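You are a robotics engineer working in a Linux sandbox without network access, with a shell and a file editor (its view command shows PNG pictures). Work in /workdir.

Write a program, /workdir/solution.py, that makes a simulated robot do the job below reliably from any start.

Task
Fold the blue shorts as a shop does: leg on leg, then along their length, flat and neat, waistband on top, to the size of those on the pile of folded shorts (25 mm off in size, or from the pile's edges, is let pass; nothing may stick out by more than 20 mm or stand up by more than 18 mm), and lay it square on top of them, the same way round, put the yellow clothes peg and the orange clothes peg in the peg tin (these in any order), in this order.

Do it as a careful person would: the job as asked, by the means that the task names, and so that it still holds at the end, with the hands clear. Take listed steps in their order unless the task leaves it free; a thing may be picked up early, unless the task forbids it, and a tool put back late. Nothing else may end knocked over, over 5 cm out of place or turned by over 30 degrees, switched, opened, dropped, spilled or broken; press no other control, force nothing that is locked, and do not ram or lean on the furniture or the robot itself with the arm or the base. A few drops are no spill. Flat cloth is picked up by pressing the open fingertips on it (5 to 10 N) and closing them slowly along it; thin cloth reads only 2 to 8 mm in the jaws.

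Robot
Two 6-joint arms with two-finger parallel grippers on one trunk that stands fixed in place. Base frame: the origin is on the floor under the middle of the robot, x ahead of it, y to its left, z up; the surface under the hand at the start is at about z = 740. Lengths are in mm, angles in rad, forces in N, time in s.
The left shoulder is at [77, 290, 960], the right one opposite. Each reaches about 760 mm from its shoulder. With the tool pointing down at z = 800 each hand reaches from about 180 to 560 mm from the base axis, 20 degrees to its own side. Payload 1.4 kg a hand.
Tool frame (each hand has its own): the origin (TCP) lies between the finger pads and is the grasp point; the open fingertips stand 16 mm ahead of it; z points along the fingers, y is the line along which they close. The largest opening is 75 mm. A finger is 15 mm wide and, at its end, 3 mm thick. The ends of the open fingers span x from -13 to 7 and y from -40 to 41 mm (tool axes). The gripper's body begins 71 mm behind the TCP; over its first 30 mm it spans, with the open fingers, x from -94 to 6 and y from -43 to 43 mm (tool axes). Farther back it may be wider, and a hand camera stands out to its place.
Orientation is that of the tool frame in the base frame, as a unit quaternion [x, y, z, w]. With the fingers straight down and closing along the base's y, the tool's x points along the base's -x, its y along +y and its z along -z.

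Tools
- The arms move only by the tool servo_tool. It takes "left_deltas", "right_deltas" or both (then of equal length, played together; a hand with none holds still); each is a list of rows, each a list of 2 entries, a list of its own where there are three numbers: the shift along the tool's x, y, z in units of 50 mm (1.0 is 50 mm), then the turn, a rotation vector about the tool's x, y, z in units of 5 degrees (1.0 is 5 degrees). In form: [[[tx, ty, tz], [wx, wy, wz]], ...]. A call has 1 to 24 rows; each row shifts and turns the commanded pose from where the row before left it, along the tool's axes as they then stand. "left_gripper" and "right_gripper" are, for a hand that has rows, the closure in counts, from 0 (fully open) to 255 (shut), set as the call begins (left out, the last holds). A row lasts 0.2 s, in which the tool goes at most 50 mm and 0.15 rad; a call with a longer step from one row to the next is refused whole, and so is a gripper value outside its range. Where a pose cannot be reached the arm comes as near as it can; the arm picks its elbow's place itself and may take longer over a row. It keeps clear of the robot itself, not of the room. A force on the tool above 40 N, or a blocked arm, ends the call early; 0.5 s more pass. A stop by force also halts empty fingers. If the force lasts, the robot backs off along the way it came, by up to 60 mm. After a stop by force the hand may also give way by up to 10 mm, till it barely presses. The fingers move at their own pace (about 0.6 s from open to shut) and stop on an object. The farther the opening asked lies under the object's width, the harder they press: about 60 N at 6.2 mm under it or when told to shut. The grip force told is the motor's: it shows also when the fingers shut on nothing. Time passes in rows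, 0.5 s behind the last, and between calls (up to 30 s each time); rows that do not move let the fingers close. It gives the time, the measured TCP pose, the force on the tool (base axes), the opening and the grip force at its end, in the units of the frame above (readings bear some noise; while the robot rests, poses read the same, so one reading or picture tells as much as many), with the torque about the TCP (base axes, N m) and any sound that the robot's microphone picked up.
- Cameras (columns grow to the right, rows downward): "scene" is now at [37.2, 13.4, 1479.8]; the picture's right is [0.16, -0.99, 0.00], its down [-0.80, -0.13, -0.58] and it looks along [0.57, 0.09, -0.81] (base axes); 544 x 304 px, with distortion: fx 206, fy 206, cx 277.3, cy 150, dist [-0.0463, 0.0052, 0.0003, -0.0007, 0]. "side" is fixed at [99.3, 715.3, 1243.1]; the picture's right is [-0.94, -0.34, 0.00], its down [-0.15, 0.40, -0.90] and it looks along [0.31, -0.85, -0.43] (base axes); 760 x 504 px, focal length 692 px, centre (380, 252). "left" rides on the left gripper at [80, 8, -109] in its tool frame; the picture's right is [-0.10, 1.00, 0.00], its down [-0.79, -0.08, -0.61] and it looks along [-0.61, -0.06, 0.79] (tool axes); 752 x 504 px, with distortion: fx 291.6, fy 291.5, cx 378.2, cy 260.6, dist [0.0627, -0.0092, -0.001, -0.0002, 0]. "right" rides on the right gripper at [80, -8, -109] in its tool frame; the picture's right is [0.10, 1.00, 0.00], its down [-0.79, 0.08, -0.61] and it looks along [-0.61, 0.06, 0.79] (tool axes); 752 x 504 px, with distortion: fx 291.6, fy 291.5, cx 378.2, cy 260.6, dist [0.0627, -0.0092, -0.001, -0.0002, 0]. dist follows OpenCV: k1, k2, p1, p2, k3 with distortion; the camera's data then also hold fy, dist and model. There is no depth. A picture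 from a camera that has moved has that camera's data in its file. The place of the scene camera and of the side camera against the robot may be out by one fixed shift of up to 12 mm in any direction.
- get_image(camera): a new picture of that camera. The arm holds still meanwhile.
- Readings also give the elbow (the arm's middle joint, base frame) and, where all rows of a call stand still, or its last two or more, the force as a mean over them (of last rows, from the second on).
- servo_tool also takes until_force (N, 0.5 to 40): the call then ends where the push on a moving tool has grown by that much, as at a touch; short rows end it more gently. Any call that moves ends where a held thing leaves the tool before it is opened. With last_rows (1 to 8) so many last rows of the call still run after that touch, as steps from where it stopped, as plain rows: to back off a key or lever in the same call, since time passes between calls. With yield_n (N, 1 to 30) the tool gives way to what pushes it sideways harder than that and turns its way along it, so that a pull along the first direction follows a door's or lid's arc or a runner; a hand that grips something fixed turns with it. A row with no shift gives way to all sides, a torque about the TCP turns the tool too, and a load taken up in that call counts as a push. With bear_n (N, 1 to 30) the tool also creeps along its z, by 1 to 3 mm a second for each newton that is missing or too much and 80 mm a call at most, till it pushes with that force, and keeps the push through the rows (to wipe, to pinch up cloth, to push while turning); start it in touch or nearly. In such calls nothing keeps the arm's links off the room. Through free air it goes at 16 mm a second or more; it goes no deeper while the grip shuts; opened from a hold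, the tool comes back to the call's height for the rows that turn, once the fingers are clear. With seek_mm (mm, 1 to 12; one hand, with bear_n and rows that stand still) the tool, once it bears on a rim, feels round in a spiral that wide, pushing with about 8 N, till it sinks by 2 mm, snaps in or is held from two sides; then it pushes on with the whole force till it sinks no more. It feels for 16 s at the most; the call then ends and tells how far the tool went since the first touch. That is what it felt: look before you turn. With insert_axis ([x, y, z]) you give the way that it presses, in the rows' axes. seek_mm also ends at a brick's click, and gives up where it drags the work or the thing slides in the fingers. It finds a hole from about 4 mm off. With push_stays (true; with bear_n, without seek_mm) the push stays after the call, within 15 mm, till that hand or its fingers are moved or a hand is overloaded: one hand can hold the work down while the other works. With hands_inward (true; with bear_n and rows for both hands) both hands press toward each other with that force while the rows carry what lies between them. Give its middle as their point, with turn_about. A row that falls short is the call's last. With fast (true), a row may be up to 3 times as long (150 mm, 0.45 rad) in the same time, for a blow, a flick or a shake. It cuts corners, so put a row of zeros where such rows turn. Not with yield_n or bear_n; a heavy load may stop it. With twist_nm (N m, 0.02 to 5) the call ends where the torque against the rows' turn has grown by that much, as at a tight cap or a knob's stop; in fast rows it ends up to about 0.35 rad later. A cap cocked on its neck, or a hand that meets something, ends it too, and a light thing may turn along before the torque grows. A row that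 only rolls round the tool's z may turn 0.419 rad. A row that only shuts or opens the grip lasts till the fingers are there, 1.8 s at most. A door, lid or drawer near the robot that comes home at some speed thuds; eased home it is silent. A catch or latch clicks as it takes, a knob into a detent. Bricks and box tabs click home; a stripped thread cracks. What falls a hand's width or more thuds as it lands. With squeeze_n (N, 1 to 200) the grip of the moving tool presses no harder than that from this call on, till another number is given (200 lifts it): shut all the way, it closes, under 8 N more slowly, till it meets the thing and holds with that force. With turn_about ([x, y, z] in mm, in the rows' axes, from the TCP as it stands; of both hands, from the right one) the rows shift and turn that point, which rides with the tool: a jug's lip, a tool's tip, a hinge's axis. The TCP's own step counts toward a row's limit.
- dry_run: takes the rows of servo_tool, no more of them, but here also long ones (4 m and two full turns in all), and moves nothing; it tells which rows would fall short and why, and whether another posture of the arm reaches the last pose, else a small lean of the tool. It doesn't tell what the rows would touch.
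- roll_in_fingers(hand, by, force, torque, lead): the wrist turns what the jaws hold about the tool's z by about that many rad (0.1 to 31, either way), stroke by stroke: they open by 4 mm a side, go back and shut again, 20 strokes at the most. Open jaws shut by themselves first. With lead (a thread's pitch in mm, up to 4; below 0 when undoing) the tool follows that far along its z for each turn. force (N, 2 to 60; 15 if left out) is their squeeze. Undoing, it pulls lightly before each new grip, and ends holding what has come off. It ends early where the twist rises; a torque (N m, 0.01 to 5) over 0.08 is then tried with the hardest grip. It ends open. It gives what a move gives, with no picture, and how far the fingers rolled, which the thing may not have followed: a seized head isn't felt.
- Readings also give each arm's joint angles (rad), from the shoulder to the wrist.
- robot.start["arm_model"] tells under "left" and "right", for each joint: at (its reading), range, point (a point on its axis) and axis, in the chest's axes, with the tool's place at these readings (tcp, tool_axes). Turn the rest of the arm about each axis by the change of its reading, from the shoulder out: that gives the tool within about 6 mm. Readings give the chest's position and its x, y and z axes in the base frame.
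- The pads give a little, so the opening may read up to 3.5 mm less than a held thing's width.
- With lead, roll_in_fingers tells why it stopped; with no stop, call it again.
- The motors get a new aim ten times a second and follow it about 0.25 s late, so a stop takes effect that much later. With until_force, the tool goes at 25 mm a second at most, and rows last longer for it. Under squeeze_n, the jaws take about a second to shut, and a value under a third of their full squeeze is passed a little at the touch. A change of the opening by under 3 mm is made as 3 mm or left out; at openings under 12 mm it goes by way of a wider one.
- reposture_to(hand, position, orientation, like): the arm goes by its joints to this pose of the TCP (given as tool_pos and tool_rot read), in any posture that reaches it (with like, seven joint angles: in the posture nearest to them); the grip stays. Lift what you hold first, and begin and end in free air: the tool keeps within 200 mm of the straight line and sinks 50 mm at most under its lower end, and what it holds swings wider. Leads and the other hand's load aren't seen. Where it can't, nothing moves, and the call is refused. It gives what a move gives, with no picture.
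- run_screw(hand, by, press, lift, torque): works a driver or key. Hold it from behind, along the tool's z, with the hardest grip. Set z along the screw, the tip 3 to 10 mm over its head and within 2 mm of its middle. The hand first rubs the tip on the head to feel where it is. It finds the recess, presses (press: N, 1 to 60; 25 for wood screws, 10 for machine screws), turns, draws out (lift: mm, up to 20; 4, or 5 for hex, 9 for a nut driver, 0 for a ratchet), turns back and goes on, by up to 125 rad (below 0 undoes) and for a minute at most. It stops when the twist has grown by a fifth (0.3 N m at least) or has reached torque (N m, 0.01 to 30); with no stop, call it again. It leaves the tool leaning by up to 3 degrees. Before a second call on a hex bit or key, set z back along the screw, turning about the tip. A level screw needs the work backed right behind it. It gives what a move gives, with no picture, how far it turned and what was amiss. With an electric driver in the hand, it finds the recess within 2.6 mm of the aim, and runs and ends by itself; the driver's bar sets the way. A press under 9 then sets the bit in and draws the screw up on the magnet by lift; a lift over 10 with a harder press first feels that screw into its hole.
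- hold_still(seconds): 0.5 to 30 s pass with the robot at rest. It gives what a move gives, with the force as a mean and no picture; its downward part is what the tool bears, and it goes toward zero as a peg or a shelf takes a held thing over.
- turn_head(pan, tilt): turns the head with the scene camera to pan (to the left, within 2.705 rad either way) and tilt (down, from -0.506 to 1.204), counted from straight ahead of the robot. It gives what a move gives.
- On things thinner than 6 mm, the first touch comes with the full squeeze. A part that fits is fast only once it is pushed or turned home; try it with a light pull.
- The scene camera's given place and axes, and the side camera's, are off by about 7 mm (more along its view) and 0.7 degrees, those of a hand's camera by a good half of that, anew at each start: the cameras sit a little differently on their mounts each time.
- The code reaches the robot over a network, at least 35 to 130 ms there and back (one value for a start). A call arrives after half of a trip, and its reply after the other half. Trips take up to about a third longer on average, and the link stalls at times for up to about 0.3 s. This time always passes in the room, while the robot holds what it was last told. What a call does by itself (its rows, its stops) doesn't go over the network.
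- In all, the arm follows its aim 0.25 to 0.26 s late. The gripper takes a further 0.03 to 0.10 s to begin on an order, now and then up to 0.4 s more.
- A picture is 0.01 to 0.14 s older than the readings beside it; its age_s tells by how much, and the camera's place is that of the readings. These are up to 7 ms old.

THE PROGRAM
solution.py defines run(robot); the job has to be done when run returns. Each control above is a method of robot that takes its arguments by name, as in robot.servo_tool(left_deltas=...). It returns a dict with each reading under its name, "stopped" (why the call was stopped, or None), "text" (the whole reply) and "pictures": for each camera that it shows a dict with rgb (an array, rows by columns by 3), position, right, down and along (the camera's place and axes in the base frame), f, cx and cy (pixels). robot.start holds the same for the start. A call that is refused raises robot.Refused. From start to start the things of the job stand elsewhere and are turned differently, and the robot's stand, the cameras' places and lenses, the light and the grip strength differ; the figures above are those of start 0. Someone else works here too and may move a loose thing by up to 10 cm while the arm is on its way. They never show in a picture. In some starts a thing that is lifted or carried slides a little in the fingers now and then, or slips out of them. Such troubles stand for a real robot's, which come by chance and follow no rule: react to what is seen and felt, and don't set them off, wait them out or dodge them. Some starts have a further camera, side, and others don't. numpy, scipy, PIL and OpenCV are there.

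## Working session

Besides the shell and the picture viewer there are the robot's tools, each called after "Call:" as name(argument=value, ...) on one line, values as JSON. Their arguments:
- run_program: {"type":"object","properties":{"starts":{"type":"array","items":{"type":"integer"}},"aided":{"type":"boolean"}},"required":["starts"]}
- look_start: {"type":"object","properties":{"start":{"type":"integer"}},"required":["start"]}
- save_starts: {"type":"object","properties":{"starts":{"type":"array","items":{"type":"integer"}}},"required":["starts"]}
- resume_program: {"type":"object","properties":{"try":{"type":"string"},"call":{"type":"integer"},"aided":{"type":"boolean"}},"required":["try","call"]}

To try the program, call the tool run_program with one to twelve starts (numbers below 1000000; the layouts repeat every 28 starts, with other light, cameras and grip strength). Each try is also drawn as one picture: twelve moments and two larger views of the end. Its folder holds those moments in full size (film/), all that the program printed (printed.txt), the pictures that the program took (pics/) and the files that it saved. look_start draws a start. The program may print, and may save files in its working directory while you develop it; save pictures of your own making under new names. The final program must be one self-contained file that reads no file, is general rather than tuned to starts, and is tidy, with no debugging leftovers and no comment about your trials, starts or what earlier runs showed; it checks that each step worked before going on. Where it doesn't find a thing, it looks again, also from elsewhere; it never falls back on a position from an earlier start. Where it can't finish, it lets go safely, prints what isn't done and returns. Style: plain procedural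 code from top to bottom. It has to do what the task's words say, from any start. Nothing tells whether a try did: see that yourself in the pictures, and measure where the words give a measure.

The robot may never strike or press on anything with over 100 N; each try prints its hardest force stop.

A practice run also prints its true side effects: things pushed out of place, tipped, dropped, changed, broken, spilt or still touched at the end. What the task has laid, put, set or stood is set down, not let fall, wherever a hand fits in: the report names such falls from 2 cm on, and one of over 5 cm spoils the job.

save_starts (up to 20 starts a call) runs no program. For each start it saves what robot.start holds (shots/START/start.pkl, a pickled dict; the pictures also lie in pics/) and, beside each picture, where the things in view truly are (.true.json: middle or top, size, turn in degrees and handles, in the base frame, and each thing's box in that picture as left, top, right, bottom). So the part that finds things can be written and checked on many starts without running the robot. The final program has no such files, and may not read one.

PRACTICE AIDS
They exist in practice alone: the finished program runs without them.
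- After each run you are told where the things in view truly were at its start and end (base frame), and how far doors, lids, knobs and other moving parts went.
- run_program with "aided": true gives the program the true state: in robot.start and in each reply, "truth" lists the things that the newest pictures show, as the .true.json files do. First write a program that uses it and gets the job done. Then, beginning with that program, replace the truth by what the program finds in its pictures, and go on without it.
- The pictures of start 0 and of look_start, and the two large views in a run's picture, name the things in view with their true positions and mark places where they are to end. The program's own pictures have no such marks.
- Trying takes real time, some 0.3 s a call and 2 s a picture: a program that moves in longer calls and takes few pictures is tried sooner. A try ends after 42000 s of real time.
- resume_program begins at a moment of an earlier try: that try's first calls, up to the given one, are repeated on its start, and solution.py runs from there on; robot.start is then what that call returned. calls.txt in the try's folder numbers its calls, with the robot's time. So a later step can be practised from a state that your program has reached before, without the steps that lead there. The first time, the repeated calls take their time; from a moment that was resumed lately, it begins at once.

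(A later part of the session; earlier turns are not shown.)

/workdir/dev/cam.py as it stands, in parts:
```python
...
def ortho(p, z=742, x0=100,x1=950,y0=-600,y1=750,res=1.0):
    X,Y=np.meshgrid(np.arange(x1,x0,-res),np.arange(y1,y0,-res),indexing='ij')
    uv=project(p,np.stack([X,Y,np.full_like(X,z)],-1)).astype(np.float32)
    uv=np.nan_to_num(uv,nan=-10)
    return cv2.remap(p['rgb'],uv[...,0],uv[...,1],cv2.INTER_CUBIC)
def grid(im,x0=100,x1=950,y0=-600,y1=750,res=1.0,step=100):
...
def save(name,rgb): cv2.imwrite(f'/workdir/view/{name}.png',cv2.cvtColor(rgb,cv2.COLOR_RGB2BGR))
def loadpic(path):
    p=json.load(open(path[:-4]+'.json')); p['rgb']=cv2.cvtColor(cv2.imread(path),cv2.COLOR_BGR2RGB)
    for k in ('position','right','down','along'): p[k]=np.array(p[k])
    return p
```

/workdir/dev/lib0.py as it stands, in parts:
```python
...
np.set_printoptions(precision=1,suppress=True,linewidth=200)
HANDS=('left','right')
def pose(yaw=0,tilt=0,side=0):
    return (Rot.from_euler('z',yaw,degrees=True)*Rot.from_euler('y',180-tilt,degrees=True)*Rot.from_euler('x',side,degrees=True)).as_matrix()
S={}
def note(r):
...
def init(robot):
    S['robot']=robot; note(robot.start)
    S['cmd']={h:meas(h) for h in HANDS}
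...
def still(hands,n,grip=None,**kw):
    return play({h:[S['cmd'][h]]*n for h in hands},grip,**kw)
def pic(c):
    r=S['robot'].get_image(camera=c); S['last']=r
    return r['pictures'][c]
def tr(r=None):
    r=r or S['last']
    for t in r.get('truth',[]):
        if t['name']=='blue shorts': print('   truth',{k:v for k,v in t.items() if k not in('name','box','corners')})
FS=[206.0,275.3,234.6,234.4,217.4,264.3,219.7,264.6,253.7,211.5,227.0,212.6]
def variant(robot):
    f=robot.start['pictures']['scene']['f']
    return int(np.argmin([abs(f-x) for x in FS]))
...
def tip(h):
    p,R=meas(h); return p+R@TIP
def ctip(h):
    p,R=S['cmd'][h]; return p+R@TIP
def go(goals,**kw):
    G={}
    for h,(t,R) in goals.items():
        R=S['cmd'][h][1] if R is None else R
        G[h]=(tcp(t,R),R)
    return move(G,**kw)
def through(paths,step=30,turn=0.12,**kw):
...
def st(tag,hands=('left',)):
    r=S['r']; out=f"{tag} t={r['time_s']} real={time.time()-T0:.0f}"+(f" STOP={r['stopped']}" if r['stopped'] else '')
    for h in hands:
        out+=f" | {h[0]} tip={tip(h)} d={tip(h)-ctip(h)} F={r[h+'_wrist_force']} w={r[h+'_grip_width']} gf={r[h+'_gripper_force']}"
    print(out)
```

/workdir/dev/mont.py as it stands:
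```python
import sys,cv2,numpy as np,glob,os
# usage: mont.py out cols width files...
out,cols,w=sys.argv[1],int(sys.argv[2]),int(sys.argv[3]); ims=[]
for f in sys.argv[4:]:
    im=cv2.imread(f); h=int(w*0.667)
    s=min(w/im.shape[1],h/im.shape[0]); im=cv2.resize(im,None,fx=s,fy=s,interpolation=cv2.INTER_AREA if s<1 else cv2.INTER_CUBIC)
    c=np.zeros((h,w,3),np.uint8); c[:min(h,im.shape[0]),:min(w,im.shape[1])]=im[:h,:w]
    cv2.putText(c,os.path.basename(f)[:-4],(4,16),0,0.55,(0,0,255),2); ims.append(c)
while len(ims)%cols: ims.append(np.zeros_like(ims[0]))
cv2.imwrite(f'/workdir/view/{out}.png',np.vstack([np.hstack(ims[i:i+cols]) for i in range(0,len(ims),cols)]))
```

Call:
run_program(starts=[0,28,56,84], aided=true)

```text
start 0: the program ran to its end; ended at 25 s after 28 calls; force stops 0; side effects: none; picture: runs/005_start0/film.png
truly, at the start (base frame, mm): blue shorts middle [503.0, 260.0, 743.0], its own corners (two of the hem, then the upper outer ends) [[265.0, -57.0, 746.0], [265.0, 577.0, 746.0], [745.0, 458.0, 747.0], [744.0, 65.0, 750.0]], the middle of its top edge [745.0, 260.0, 743.0], 100% lying open; yellow clothes peg middle [325.0, -98.0, 748.0], turned -11.0 degrees; peg tin top [324.0, -249.0, 744.0], turned -90.0 degrees; orange clothes peg middle [333.0, -160.0, 748.0], turned 8.0 degrees; peg tin middle [324.0, -249.0, 765.0], turned -90.0 degrees; folded red shorts middle [547.0, -245.0, 764.0], turned -89.0 degrees; folded beige shorts middle [540.0, -239.0, 748.0], turned -91.0 degrees; red stopper middle [393.0, -445.0, 785.0], turned -90.0 degrees; green stopper middle [445.0, -445.0, 785.0], turned -90.0 degrees; mustard lid middle [506.0, -445.0, 774.0], turned -90.0 degrees; cruet post middle [565.0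, -445.0, 806.0], turned -90.0 degrees; mustard pot middle [385.0, -555.0, 762.0], turned -90.0 degrees
truly, at the end (base frame, mm): blue shorts middle [502.0, 130.0, 748.0], its own corners (two of the hem, then the upper outer ends) [[271.0, -43.0, 743.0], [542.0, 183.0, 763.0], [519.0, 200.0, 756.0], [743.0, 91.0, 749.0]], the middle of its top edge [710.0, 195.0, 783.0], 46% lying open; yellow clothes peg middle [325.0, -98.0, 748.0], turned -11.0 degrees; peg tin top [324.0, -249.0, 744.0], turned -90.0 degrees; orange clothes peg middle [333.0, -160.0, 748.0], turned 8.0 degrees; peg tin middle [324.0, -249.0, 765.0], turned -90.0 degrees; red stopper middle [393.0, -445.0, 785.0], turned -90.0 degrees; folded red shorts middle [547.0, -245.0, 764.0], turned -89.0 degrees; folded beige shorts middle [540.0, -239.0, 748.0], turned -91.0 degrees; green stopper middle [445.0, -445.0, 785.0], turned -90.0 degrees; mustard lid middle [506.0, -445.0, 774.0], turned -90.0 degrees; cruet post middle [565.0, -445.0, 806.0], turned -90.0 degrees; mustard pot middle [385.0, -555.0, 762.0], turned -90.0 degrees; blue liner middle [385.0, -635.0, 767.0], turned -90.0 degrees; gallery plate middle [525.0, -582.0, 748.0], turned -90.0 degrees
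variant 0 13:23:19
above t=3.9 real=7 | l tip=[491.8 511.9 804.9] d=[-3.2  1.9  2.9] F=[-6.5, -3.4, 0.3] w=75.0 gf=0.0
near t=4.9 real=9 | l tip=[493.5 511.8 766.8] d=[-1.5  1.8  9.8] F=[0.9, 0.4, 0.8] w=75.0 gf=0.0
press t=6.1 real=19 | l tip=[498.6 513.8 745.1] d=[ 2.   5.5 25.1] F=[-1.3, -0.4, 7.7] w=75.0 gf=0.1
close t=7.1 real=42 | l tip=[500.4 509.7 744.8] d=[ 3.8  1.5 24.8] F=[0.0, 0.3, 9.0] w=51.0 gf=0.7
close t=8.3 real=66 | l tip=[502.2 506.5 744.9] d=[ 5.7 -1.7 24.9] F=[0.2, 0.0, 8.0] w=26.7 gf=0.7
close t=9.7 real=92 | l tip=[503.9 505.1 745.4] d=[ 7.3 -3.1 25.4] F=[-0.6, -1.0, 9.6] w=4.2 gf=56.3
arc t=11.9 real=139 | l tip=[493.3 435.5 883.8] d=[ -1.7  -1.3 -19.8] F=[-0.5, -0.3, -2.7] w=4.0 gf=54.3
   truth {'centre': [504.0, 266.0, 764.0], 'top_z': 909.0, 'own_corners': [[271.0, -43.0, 744.0], [433.0, 545.0, 742.0], [671.0, 473.0, 747.0], [743.0, 91.0, 749.0]], 'lies_open': 0.84, 'neck': [735.0, 286.0, 742.0]}
arc t=14.4 real=175 | l tip=[493.6 258.6 953.2] d=[ -1.4  -1.4 -14.8] F=[-0.9, 0.6, -4.4] w=4.0 gf=54.3
   truth {'centre': [506.0, 209.0, 784.0], 'top_z': 979.0, 'own_corners': [[271.0, -43.0, 744.0], [528.0, 331.0, 779.0], [535.0, 320.0, 762.0], [743.0, 91.0, 749.0]], 'lies_open': 0.58, 'neck': [723.0, 285.0, 742.0]}
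arc t=17.0 real=214 | l tip=[486.6  88.7 904.4] d=[-8.4  5.4  0.8] F=[-8.8, 4.3, -3.9] w=4.0 gf=54.4
   truth {'centre': [503.0, 144.0, 770.0], 'top_z': 929.0, 'own_corners': [[271.0, -43.0, 743.0], [525.0, 212.0, 768.0], [521.0, 209.0, 756.0], [743.0, 91.0, 749.0]], 'lies_open': 0.46, 'neck': [711.0, 193.0, 782.0]}
arc t=19.1 real=251 | l tip=[493.8   9.4 762.1] d=[-1.2 -0.6 14.1] F=[0.9, -0.3, 2.6] w=4.0 gf=54.1
   truth {'centre': [502.0, 130.0, 748.0], 'top_z': 788.0, 'own_corners': [[271.0, -43.0, 743.0], [542.0, 182.0, 765.0], [519.0, 200.0, 757.0], [743.0, 91.0, 749.0]], 'lies_open': 0.46, 'neck': [710.0, 194.0, 783.0]}
away t=24.8 real=346 | l tip=[250.1 449.8 972.7] d=[ 0.1 -0.2 -7.3] F=[0.0, -0.2, -1.8] w=75.0 gf=0.2
   truth {'centre': [502.0, 130.0, 748.0], 'top_z': 788.0, 'own_corners': [[271.0, -43.0, 743.0], [542.0, 183.0, 763.0], [519.0, 200.0, 756.0], [743.0, 91.0, 749.0]], 'lies_open': 0.46, 'neck': [710.0, 195.0, 783.0]}

start 28: the program ran to its end; ended at 26 s after 28 calls; force stops 0; side effects: none; picture: runs/005_start28/film.png
truly, at the start (base frame, mm): blue shorts middle [503.0, 260.0, 743.0], its own corners (two of the hem, then the upper outer ends) [[265.0, -57.0, 746.0], [265.0, 577.0, 746.0], [745.0, 458.0, 747.0], [744.0, 65.0, 750.0]], the middle of its top edge [745.0, 260.0, 743.0], 100% lying open; yellow clothes peg middle [325.0, -98.0, 748.0], turned -11.0 degrees; peg tin top [324.0, -249.0, 744.0], turned -90.0 degrees; orange clothes peg middle [333.0, -160.0, 748.0], turned 8.0 degrees; peg tin middle [324.0, -249.0, 765.0], turned -90.0 degrees; folded red shorts middle [547.0, -245.0, 764.0], turned -89.0 degrees; folded beige shorts middle [540.0, -239.0, 748.0], turned -91.0 degrees; red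 stopper middle [393.0, -445.0, 785.0], turned -90.0 degrees; green stopper middle [445.0, -445.0, 785.0], turned -90.0 degrees; mustard lid middle [506.0, -445.0, 774.0], turned -90.0 degrees; cruet post middle [565.0, -445.0, 806.0], turned -90.0 degrees
truly, at the end (base frame, mm): blue shorts middle [505.0, 138.0, 747.0], its own corners (two of the hem, then the upper outer ends) [[271.0, -42.0, 743.0], [500.0, 220.0, 755.0], [606.0, 212.0, 756.0], [740.0, 87.0, 749.0]], the middle of its top edge [735.0, 221.0, 763.0], 48% lying open; yellow clothes peg middle [325.0, -98.0, 748.0], turned -11.0 degrees; peg tin top [324.0, -249.0, 744.0], turned -90.0 degrees; orange clothes peg middle [333.0, -160.0, 748.0], turned 8.0 degrees; peg tin middle [324.0, -249.0, 765.0], turned -90.0 degrees; red stopper middle [393.0, -445.0, 785.0], turned -90.0 degrees; folded red shorts middle [547.0, -245.0, 764.0], turned -89.0 degrees; folded beige shorts middle [540.0, -239.0, 748.0], turned -91.0 degrees; mustard lid middle [506.0, -445.0, 774.0], turned -90.0 degrees; cruet post middle [565.0, -445.0, 806.0], turned -90.0 degrees; mustard pot middle [385.0, -555.0, 762.0], turned -90.0 degrees; blue liner middle [385.0, -635.0, 767.0], turned -90.0 degrees; gallery plate middle [525.0, -582.0, 748.0], turned -90.0 degrees
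variant 1 13:23:22
above t=4.0 real=8 | l tip=[490.5 511.3 806. ] d=[-4.5  1.3  4. ] F=[-7.7, -3.1, -0.6] w=75.2 gf=0.1
near t=5.0 real=10 | l tip=[493.8 512.8 769.2] d=[-1.2  2.8 12.2] F=[1.2, 0.2, 1.5] w=75.2 gf=0.1
press t=6.2 real=19 | l tip=[498.1 514.  745.1] d=[ 1.9  6.8 25.1] F=[-1.2, 1.4, 7.3] w=75.2 gf=0.0
close t=7.9 real=55 | l tip=[500.5 510.3 744.8] d=[ 4.3  3.1 24.8] F=[0.0, 0.0, 9.4] w=50.0 gf=2.2
close t=9.3 real=85 | l tip=[502.8 506.7 744.8] d=[ 6.5 -0.5 24.8] F=[-2.6, -1.2, 8.7] w=28.8 gf=0.5
close t=10.7 real=117 | l tip=[505.6 504.2 745.5] d=[ 9.4 -3.  25.5] F=[-1.6, -0.6, 8.9] w=3.6 gf=60.2
arc t=12.7 real=156 | l tip=[501.7 438.7 831.7] d=[ 6.7  1.9 -8.2] F=[7.2, 2.9, -0.6] w=3.2 gf=59.8
   truth {'centre': [505.0, 271.0, 752.0], 'top_z': 857.0, 'own_corners': [[272.0, -42.0, 744.0], [381.0, 572.0, 743.0], [726.0, 478.0, 763.0], [740.0, 87.0, 749.0]], 'lies_open': 0.89, 'neck': [739.0, 283.0, 743.0]}
arc t=15.1 real=188 | l tip=[494.8 260.5 864.4] d=[ -0.2   0.5 -13.6] F=[2.6, -0.7, -3.4] w=3.2 gf=60.1
   truth {'centre': [505.0, 227.0, 760.0], 'top_z': 890.0, 'own_corners': [[272.0, -42.0, 744.0], [500.0, 402.0, 742.0], [610.0, 398.0, 744.0], [740.0, 87.0, 749.0]], 'lies_open': 0.68, 'neck': [738.0, 283.0, 746.0]}
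arc t=17.5 real=224 | l tip=[494.2  84.3 842.4] d=[-0.8  1.1  2.5] F=[-8.3, 4.5, -2.8] w=3.2 gf=60.0
   truth {'centre': [505.0, 154.0, 756.0], 'top_z': 868.0, 'own_corners': [[272.0, -42.0, 744.0], [498.0, 246.0, 761.0], [603.0, 243.0, 758.0], [740.0, 87.0, 749.0]], 'lies_open': 0.49, 'neck': [735.0, 241.0, 765.0]}
arc t=19.5 real=265 | l tip=[493.5  20.6 758.3] d=[-1.5 10.6 10.3] F=[-7.6, 7.7, 2.2] w=3.6 gf=60.2
   truth {'centre': [505.0, 137.0, 748.0], 'top_z': 784.0, 'own_corners': [[271.0, -42.0, 743.0], [500.0, 219.0, 755.0], [604.0, 211.0, 757.0], [740.0, 87.0, 749.0]], 'lies_open': 0.48, 'neck': [735.0, 221.0, 763.0]}
away t=25.3 real=346 | l tip=[248.6 452.1 974.5] d=[-1.4  2.1 -5.5] F=[-0.5, -0.2, -1.9] w=75.2 gf=0.1
   truth {'centre': [505.0, 138.0, 747.0], 'top_z': 785.0, 'own_corners': [[271.0, -42.0, 743.0], [500.0, 220.0, 755.0], [606.0, 212.0, 756.0], [740.0, 87.0, 749.0]], 'lies_open': 0.48, 'neck': [735.0, 221.0, 763.0]}

start 56: the program ran to its end; ended at 27 s after 28 calls; force stops 0; side effects: none; picture: runs/005_start56/film.png
truly, at the start (base frame, mm): blue shorts middle [503.0, 260.0, 743.0], its own corners (two of the hem, then the upper outer ends) [[265.0, -57.0, 746.0], [265.0, 577.0, 746.0], [745.0, 458.0, 747.0], [744.0, 65.0, 750.0]], the middle of its top edge [745.0, 260.0, 743.0], 100% lying open; yellow clothes peg middle [325.0, -98.0, 748.0], turned -11.0 degrees; peg tin top [324.0, -249.0, 744.0], turned -90.0 degrees; orange clothes peg middle [333.0, -160.0, 748.0], turned 8.0 degrees; peg tin middle [324.0, -249.0, 765.0], turned -90.0 degrees; folded red shorts middle [547.0, -245.0, 764.0], turned -89.0 degrees; folded beige shorts middle [540.0, -239.0, 748.0], turned -91.0 degrees; red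 stopper middle [393.0, -445.0, 785.0], turned -90.0 degrees; green stopper middle [445.0, -445.0, 785.0], turned -90.0 degrees; mustard lid middle [506.0, -445.0, 774.0], turned -90.0 degrees; cruet post middle [565.0, -445.0, 806.0], turned -90.0 degrees
truly, at the end (base frame, mm): blue shorts middle [509.0, 166.0, 748.0], its own corners (two of the hem, then the upper outer ends) [[271.0, -59.0, 743.0], [481.0, 305.0, 744.0], [531.0, 287.0, 767.0], [743.0, 88.0, 749.0]], the middle of its top edge [717.0, 278.0, 761.0], 56% lying open; yellow clothes peg middle [325.0, -98.0, 748.0], turned -11.0 degrees; peg tin top [324.0, -249.0, 744.0], turned -90.0 degrees; orange clothes peg middle [333.0, -160.0, 748.0], turned 8.0 degrees; peg tin middle [324.0, -249.0, 765.0], turned -90.0 degrees; red stopper middle [393.0, -445.0, 785.0], turned -90.0 degrees; folded red shorts middle [547.0, -245.0, 764.0], turned -89.0 degrees; folded beige shorts middle [540.0, -239.0, 748.0], turned -91.0 degrees; cruet post middle [565.0, -445.0, 806.0], turned -90.0 degrees; mustard pot middle [385.0, -555.0, 762.0], turned -90.0 degrees; blue liner middle [385.0, -635.0, 767.0], turned -90.0 degrees; gallery plate middle [525.0, -582.0, 748.0], turned -90.0 degrees
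variant 2 13:23:16
above t=4.5 real=12 | l tip=[496.7 511.3 811.9] d=[1.7 1.3 9.9] F=[-9.9, -6.3, 0.2] w=74.9 gf=0.1
near t=5.5 real=15 | l tip=[494.7 510.5 770.5] d=[-0.3  0.5 13.5] F=[-0.1, 0.2, 1.0] w=74.9 gf=0.0
press t=6.7 real=24 | l tip=[497.8 512.6 743.7] d=[ 2.5  3.1 23.7] F=[-2.9, -0.6, 5.6] w=74.9 gf=0.1
close t=8.0 real=50 | l tip=[498.2 512.2 743.6] d=[ 2.9  2.7 23.6] F=[2.2, 1.4, 5.8] w=49.9 gf=1.7
close t=9.4 real=78 | l tip=[498.5 512.  743.5] d=[ 3.2  2.5 23.5] F=[0.1, 0.1, 5.7] w=27.7 gf=1.2
close t=10.8 real=105 | l tip=[499.9 510.9 743.2] d=[ 4.7  1.4 23.2] F=[-4.2, -3.3, 6.4] w=3.9 gf=60.4
arc t=13.1 real=153 | l tip=[493.7 439.3 882.6] d=[ -1.3   2.5 -21. ] F=[-0.8, -0.4, -3.6] w=3.5 gf=60.1
   truth {'centre': [505.0, 257.0, 761.0], 'top_z': 903.0, 'own_corners': [[271.0, -59.0, 743.0], [450.0, 581.0, 743.0], [663.0, 474.0, 747.0], [743.0, 88.0, 749.0]], 'lies_open': 0.85, 'neck': [722.0, 284.0, 743.0]}
arc t=14.9 real=182 | l tip=[497.  356.8 935.8] d=[  2.   96.8 -32.2] F=[10.7, 1.6, 2.4] w=3.5 gf=60.2
   truth {'centre': [510.0, 233.0, 775.0], 'top_z': 955.0, 'own_corners': [[271.0, -59.0, 743.0], [493.0, 446.0, 741.0], [589.0, 427.0, 749.0], [743.0, 88.0, 749.0]], 'lies_open': 0.7, 'neck': [722.0, 283.0, 742.0]}
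arc t=17.5 real=217 | l tip=[492.1 181.5 884.2] d=[ -2.9  98.2 -19.4] F=[5.0, -0.9, 0.2] w=3.5 gf=60.5
   truth {'centre': [507.0, 183.0, 762.0], 'top_z': 904.0, 'own_corners': [[271.0, -59.0, 743.0], [485.0, 325.0, 741.0], [536.0, 334.0, 752.0], [743.0, 88.0, 749.0]], 'lies_open': 0.6, 'neck': [718.0, 282.0, 748.0]}
arc t=19.7 real=256 | l tip=[500.6 108.3 754.6] d=[ 5.6 98.3  6.6] F=[-0.4, 2.3, 8.5] w=3.9 gf=59.9
   truth {'centre': [508.0, 168.0, 748.0], 'top_z': 783.0, 'own_corners': [[271.0, -59.0, 743.0], [481.0, 304.0, 745.0], [532.0, 305.0, 761.0], [743.0, 88.0, 749.0]], 'lies_open': 0.57, 'neck': [716.0, 278.0, 761.0]}
away t=26.7 real=372 | l tip=[246.8 545.7 958.1] d=[ -3.2  95.7 -21.9] F=[-2.5, -2.9, -2.5] w=74.9 gf=0.1
   truth {'centre': [509.0, 166.0, 748.0], 'top_z': 798.0, 'own_corners': [[271.0, -59.0, 743.0], [481.0, 305.0, 744.0], [531.0, 287.0, 767.0], [743.0, 88.0, 749.0]], 'lies_open': 0.56, 'neck': [717.0, 278.0, 761.0]}

start 84: the program ran to its end; ended at 27 s after 28 calls; force stops 0; side effects: none; picture: runs/005_start84/film.png
truly, at the start (base frame, mm): blue shorts middle [503.0, 260.0, 743.0], its own corners (two of the hem, then the upper outer ends) [[265.0, -57.0, 746.0], [265.0, 577.0, 746.0], [745.0, 458.0, 747.0], [744.0, 65.0, 750.0]], the middle of its top edge [745.0, 260.0, 743.0], 100% lying open; yellow clothes peg middle [325.0, -98.0, 748.0], turned -11.0 degrees; peg tin top [324.0, -249.0, 744.0], turned -90.0 degrees; orange clothes peg middle [333.0, -160.0, 748.0], turned 8.0 degrees; peg tin middle [324.0, -249.0, 765.0], turned -90.0 degrees; folded red shorts middle [547.0, -245.0, 764.0], turned -89.0 degrees; folded beige shorts middle [540.0, -239.0, 748.0], turned -91.0 degrees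; red stopper middle [393.0, -445.0, 785.0], turned -90.0 degrees; green stopper middle [445.0, -445.0, 785.0], turned -90.0 degrees; mustard lid middle [506.0, -445.0, 774.0], turned -90.0 degrees; cruet post middle [565.0, -445.0, 806.0], turned -90.0 degrees; mustard pot middle [385.0, -555.0, 762.0], turned -90.0 degrees
truly, at the end (base frame, mm): blue shorts middle [485.0, 135.0, 748.0], its own corners (two of the hem, then the upper outer ends) [[267.0, -45.0, 743.0], [408.0, 132.0, 761.0], [502.0, 284.0, 748.0], [739.0, 95.0, 750.0]], the middle of its top edge [694.0, 264.0, 781.0], 49% lying open; yellow clothes peg middle [325.0, -98.0, 748.0], turned -11.0 degrees; peg tin top [324.0, -249.0, 744.0], turned -90.0 degrees; orange clothes peg middle [333.0, -160.0, 748.0], turned 8.0 degrees; peg tin middle [324.0, -249.0, 765.0], turned -90.0 degrees; red stopper middle [393.0, -445.0, 785.0], turned -90.0 degrees; folded red shorts middle [547.0, -245.0, 764.0], turned -89.0 degrees; folded beige shorts middle [540.0, -239.0, 748.0], turned -91.0 degrees; green stopper middle [445.0, -445.0, 785.0], turned -90.0 degrees; mustard lid middle [506.0, -445.0, 774.0], turned -90.0 degrees; cruet post middle [565.0, -445.0, 806.0], turned -90.0 degrees; mustard pot middle [385.0, -555.0, 762.0], turned -90.0 degrees; blue liner middle [385.0, -635.0, 767.0], turned -90.0 degrees; gallery plate middle [525.0, -582.0, 748.0], turned -90.0 degrees
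variant 3 13:23:21
above t=3.9 real=6 | l tip=[409.3 533.9 803.4] d=[-5.7 -1.1  1.4] F=[-4.1, -3.7, -0.7] w=75.0 gf=0.0
near t=4.9 real=8 | l tip=[412.4 534.6 765.4] d=[-2.6 -0.4  8.4] F=[0.4, 0.6, 1.4] w=75.0 gf=0.1
press t=6.2 real=18 | l tip=[418.3 537.8 744.3] d=[ 0.6  2.4 24.3] F=[-4.2, -1.5, 11.5] w=75.0 gf=0.0
close t=7.3 real=44 | l tip=[421.4 537.4 744.3] d=[ 3.7  2.  24.3] F=[-5.0, -2.2, 10.8] w=51.0 gf=0.2
close t=9.1 real=78 | l tip=[424.4 534.1 744.7] d=[ 6.8 -1.2 24.7] F=[-3.6, -2.6, 11.7] w=28.0 gf=0.0
close t=10.9 real=118 | l tip=[427.  531.8 744.9] d=[ 9.3 -3.6 24.9] F=[-4.6, -2.9, 12.2] w=3.8 gf=59.9
arc t=13.2 real=161 | l tip=[414.9 451.5 887.6] d=[ -0.1  -3.  -15.9] F=[-1.0, 0.0, -3.3] w=3.8 gf=59.8
   truth {'centre': [496.0, 268.0, 762.0], 'top_z': 911.0, 'own_corners': [[269.0, -46.0, 744.0], [434.0, 502.0, 791.0], [696.0, 487.0, 747.0], [740.0, 94.0, 749.0]], 'lies_open': 0.85, 'neck': [726.0, 290.0, 743.0]}
arc t=15.9 real=197 | l tip=[414.1 258.4 954.3] d=[ -0.9  -1.6 -13.7] F=[0.1, 0.6, -4.0] w=3.8 gf=60.0
   truth {'centre': [489.0, 212.0, 781.0], 'top_z': 978.0, 'own_corners': [[269.0, -47.0, 744.0], [429.0, 324.0, 862.0], [566.0, 414.0, 747.0], [740.0, 94.0, 749.0]], 'lies_open': 0.63, 'neck': [719.0, 289.0, 742.0]}
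arc t=18.5 real=237 | l tip=[407.2  71.4 903.5] d=[-7.8  5.8 -0.1] F=[-6.4, 4.5, -2.9] w=3.8 gf=60.5
   truth {'centre': [484.0, 144.0, 768.0], 'top_z': 927.0, 'own_corners': [[269.0, -46.0, 744.0], [420.0, 144.0, 812.0], [505.0, 291.0, 747.0], [739.0, 95.0, 750.0]], 'lies_open': 0.49, 'neck': [696.0, 265.0, 781.0]}
arc t=20.9 real=291 | l tip=[411.   -8.2 755.9] d=[-4.   6.8  7.9] F=[-5.0, 6.7, 3.2] w=3.8 gf=59.6
   truth {'centre': [485.0, 132.0, 749.0], 'top_z': 785.0, 'own_corners': [[268.0, -46.0, 744.0], [414.0, 117.0, 771.0], [501.0, 281.0, 750.0], [739.0, 95.0, 750.0]], 'lies_open': 0.49, 'neck': [693.0, 259.0, 784.0]}
away t=26.9 real=374 | l tip=[250.1 453.3 977.1] d=[ 0.1  3.3 -2.9] F=[-1.6, -2.5, -3.3] w=75.0 gf=0.0
   truth {'centre': [485.0, 135.0, 748.0], 'top_z': 787.0, 'own_corners': [[267.0, -45.0, 743.0], [408.0, 132.0, 761.0], [502.0, 284.0, 748.0], [739.0, 95.0, 750.0]], 'lies_open': 0.49, 'neck': [694.0, 264.0, 781.0]}
```

```bash
cd /workdir; ls runs
```

```text
003_start0
005_start0
005_start28
005_start56
005_start84
```

```bash
cd /workdir/runs; ls 005_start0/pics | grep png | tr '\n' ' '; python3 ../dev/mont.py m 4 480 $(for s in 0 28 84; do ls 005_start$s/pics/*_right.png | sed -n '2,4p;6p'; done)
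```

```text
000_left.png 000_right.png 000_scene.png 000_side.png 006_left.png 010_left.png 013_scene.png 014_right.png 016_scene.png 017_right.png 019_scene.png 020_right.png 022_scene.png 023_right.png 025_left.png 029_scene.png 030_right.png 031_side.png 
```

View /workdir/view/m.png

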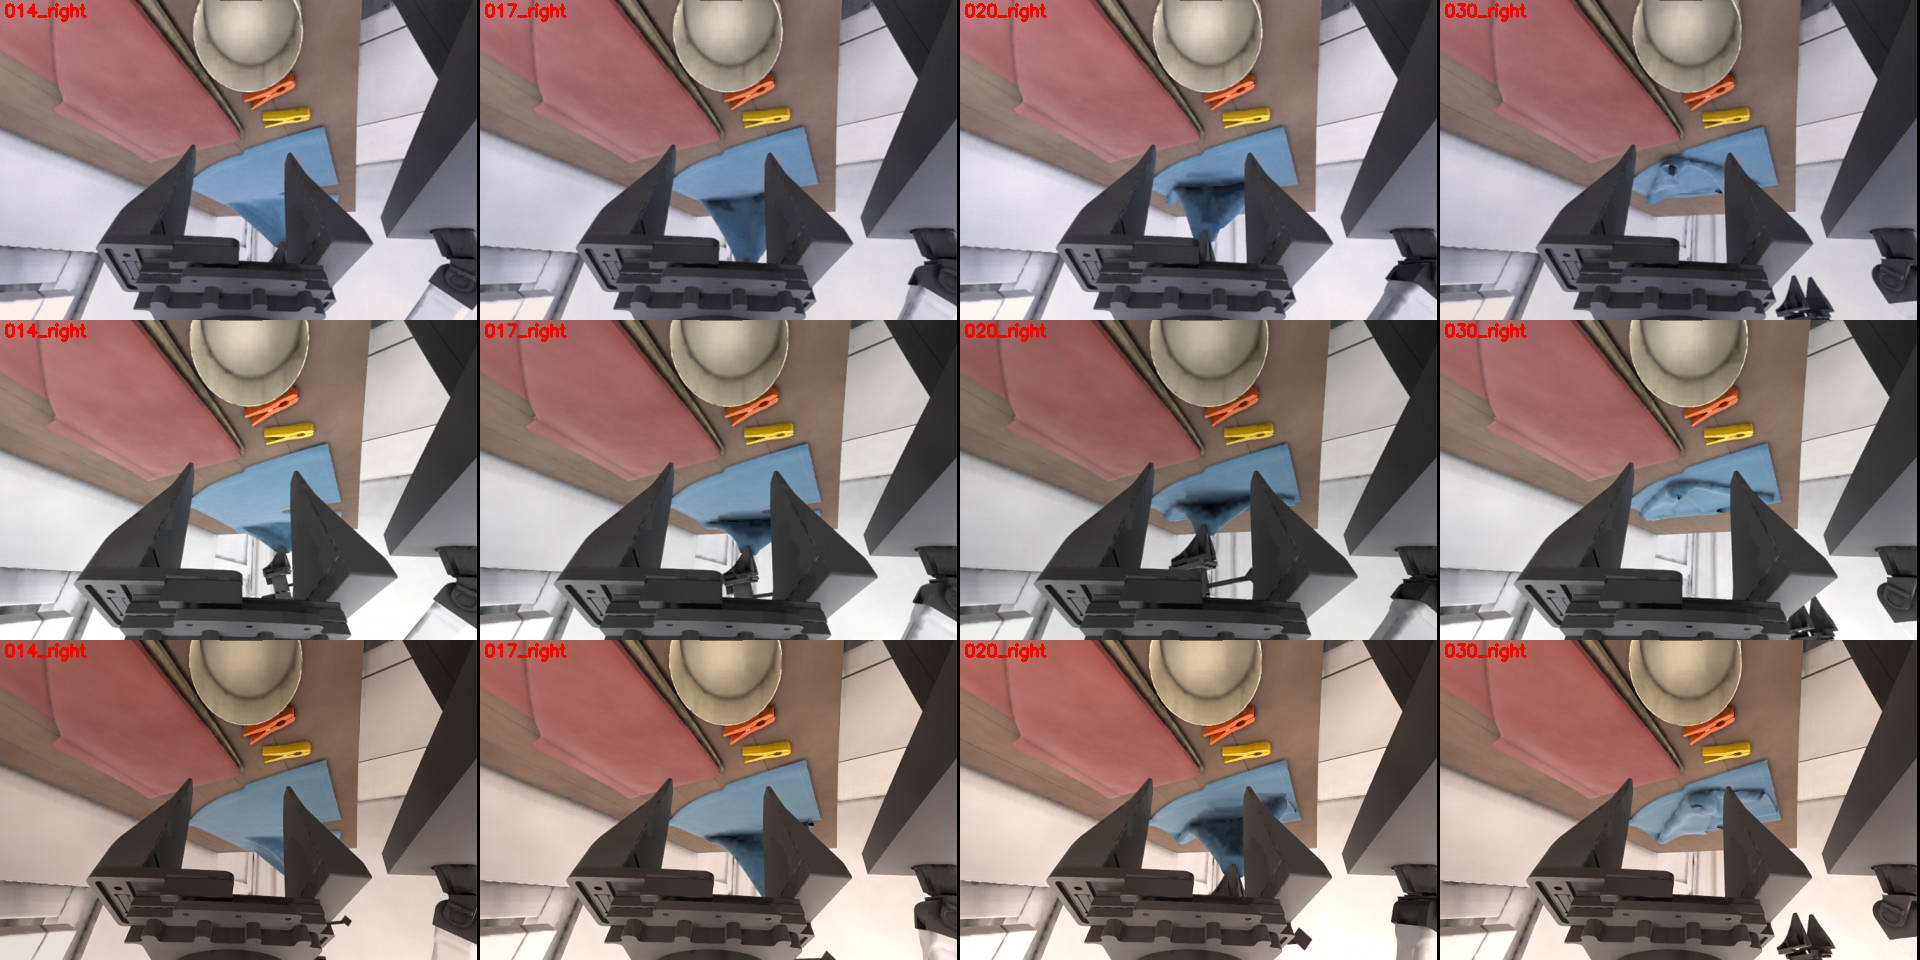

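```bash
cd /workdir/dev; cat > om.py <<'E'
import sys,os
from cam import *
# om.py out cols res x0 x1 y0 y1 files
out,cols,res=sys.argv[1],int(sys.argv[2]),float(sys.argv[3]); x0,x1,y0,y1=map(float,sys.argv[4:8]); ims=[]
z=float(os.environ.get('Z',744))
for f in sys.argv[8:]:
    p=loadpic(f); im=grid(ortho(p,z,x0,x1,y0,y1,res),x0,x1,y0,y1,res)
    cv2.putText(im,f.split('/')[-3].split('_')[-1]+' '+os.path.basename(f)[:-4],(4,im.shape[0]-6),0,0.5,(255,0,0),2); ims.append(im)
while len(ims)%cols: ims.append(np.zeros_like(ims[0]))
save(out,np.vstack([np.hstack(ims[i:i+cols]) for i in range(0,len(ims),cols)]))
E
cd ../runs; python3 ../dev/om.py m 4 1.3 200 800 -100 450 $(for s in 0 28 56 84; do ls 005_start$s/pics/*_scene.png | tail -1; done); python3 ../dev/mont.py m2 3 560 005_start0/pics/031_side.png 005_start28/pics/031_side.png 005_start0/pics/010_left.png; python3 -c "
import cv2,numpy as np
a=cv2.imread('/workdir/view/m.png');b=cv2.imread('/workdir/view/m2.png');w=min(a.shape[1],b.shape[1]);cv2.imwrite('/workdir/view/m.png',np.vstack([a[:,:w],b[:,:w]]))"
```

```text
(no output)
```

View /workdir/view/m.png

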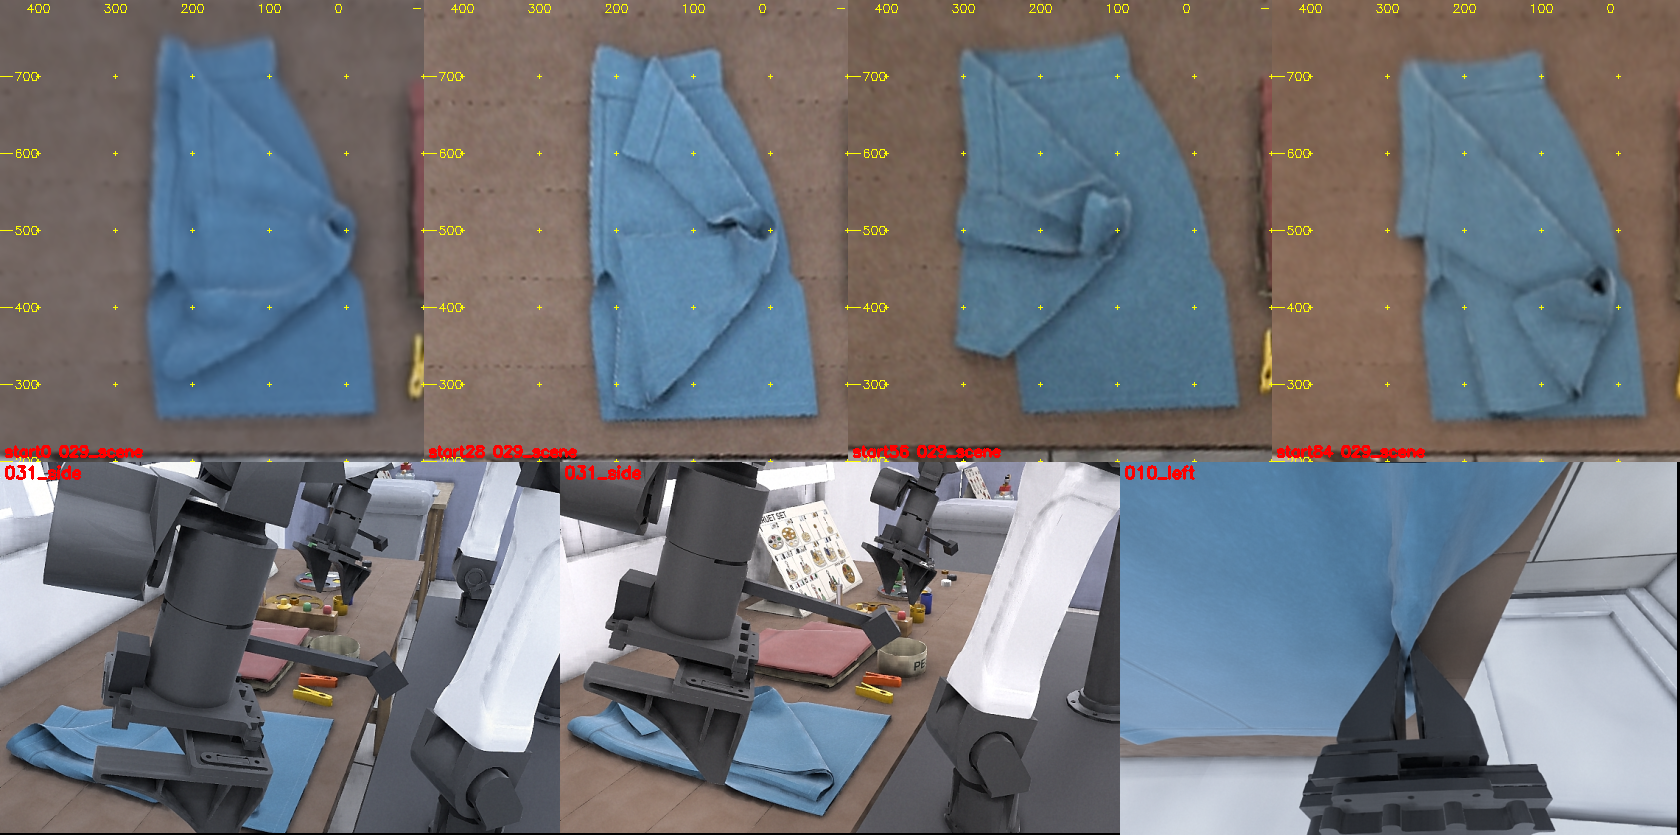

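```bash
cd /workdir/dev; python3 - <<'E'
s=open('lib0.py').read()
s=s.replace("HANDS=('left','right')","HANDS=('left','right')\ndef print(*a):\n    with open('log.txt','a') as f: f.write(' '.join(str(x) for x in a)+'\\n')")
s=s.replace("print('   truth',{k:v for k,v in t.items() if k not in('name','box','corners')})","print('   truth c',t['centre'],'top',t['top_z'],'corners',[[int(x) for x in c] for c in t['own_corners']],'neck',t['neck'])")
open('lib0.py','w').write(s)
E
cat >> lib0.py <<'E'
def cnt(w): return int(np.clip(round(255*(1-w/75)),0,255))
def press(spots,width=75,depth=20,z=742,lift=50):
    "spots: hand -> ((x,y),R)"
    P={h:np.array([s[0][0],s[0][1],z],float) for h,s in spots.items()}
    go({h:(P[h]+[0,0,lift],spots[h][1]) for h in P},step=45,turn=0.145,grip={h:cnt(width) for h in P})
    go({h:(P[h]+[0,0,10],None) for h in P})
    G={}
    for h in P:
        off=P[h]-tip(h); off[2]=-depth; G[h]=(P[h]+off,None)
    go(G,step=15); st('press',list(P))
def shift(d,step=20,**kw):
    go({h:(ctip(h)+np.array(v,float),None) for h,v in d.items()},step=step,**kw); st('shift',list(d))
def spin(hands,c,deg,d=(0,0,0),step=20):
    c=np.array([c[0],c[1],0.]); n=int(abs(deg)/5)+1; paths={}
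    for h in hands:
        t,R=ctip(h),S['cmd'][h][1]; paths[h]=[]
        for k in range(1,n+1):
            Q=Rot.from_euler('z',deg*k/n,degrees=True).as_matrix()
            paths[h].append((c+Q@(t-c)+np.array(d)*k/n,Q@R))
    through(paths,step=step); st('spin',hands)
def look():
    pic('scene'); tr()
PARK={'left':([170,560,1000],pose(60,10)),'right':([170,-520,1000],pose(-60,10))}
def park(hands=HANDS,up=70):
    if up: go({h:(ctip(h)+[0,0,up],None) for h in hands},step=40)
    go({h:PARK[h] for h in hands},step=48,turn=0.145)
E
cat > e3.py <<'E'
def run(robot):
    init(robot); v=variant(robot); print('variant',v,time.strftime('%X'))
    x0,y0=265,260
    robot.turn_head(pan=0.3,tilt=1.05)
    L='left'
    if v==0:
        press({L:((x0+60,y0+170),pose(0,0)),'right':((x0+60,y0-170),pose(20,15))}); look()
        shift({h:(-50,0,0) for h in HANDS}); look()
        shift({h:(90,0,0) for h in HANDS}); look()
    if v==1:
        press({L:((x0+270,y0),pose(0,15))}); look()
        shift({L:(-70,0,0)}); look()
        shift({L:(120,0,0)}); look()
        shift({L:(0,-70,0)}); look()
    if v==2:
        press({L:((x0+330,y0+80),pose(0,25)),'right':((x0+200,y0-190),pose(35,25))}); look()
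        spin(HANDS,(x0+200,y0-50),-20); look()
        spin(HANDS,(x0+200,y0-50),-20); look()
    if v==3:
        press({L:((x0+260,y0),pose(0,10))}); look()
        spin([L],(x0+260,y0),25); look()
        spin([L],(x0+260,y0),25); look()
    if v in(4,5,6,7):
        w,yaw,H,du,dv={4:(40,0,100,20,22),5:(40,0,260,20,22),6:(40,-45,100,22,22),7:(30,45,160,10,10)}[v]
        V=317-dv
        press({L:((x0+du,y0+V),pose(yaw,0))},width=w); pic(L)
        for g in (w/2,0): still([L],1,grip={L:cnt(g)}); st('close')
        pic(L)
        pts=[(np.array([x0+du,y0+V*np.cos(a),748+H*np.sin(a)]),None) for a in np.linspace(0,np.pi,13)[1:]]
        for k in range(0,12,6):
            through({L:pts[k:k+6]},step=35); st('arc'); look()
        pic(L); still([L],1,grip={L:cnt(40)}); pic(L)
    if v in(8,9):
        lean=[45,58][v-8]
        R=pose(0,0,-lean)
        if R[1,2]>0: R=pose(0,0,lean)
        low=R@np.array([0,37.5,0]); low=low if low[2]<0 else -low
        go({L:([x0+90,y0+200,850],R)},step=45,turn=0.145)
        a=np.array([x0+90,y0+322,742])-low
        go({L:(a+[0,0,30],R)}); go({L:(a+[0,0,-12],R)},step=15); st('down'); pic(L)
        shift({L:(0,-50,0)},step=12); pic(L); look()
        still([L],1,grip={L:255}); st('close'); pic(L)
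        shift({L:(0,-20,60)}); pic(L); look()
        return
    park([L]+(['right'] if v in(0,2) else [])); look(); pic('side'); st('end')
E
cat lib0.py e3.py > ../solution.py
```

```text
(no output)
```

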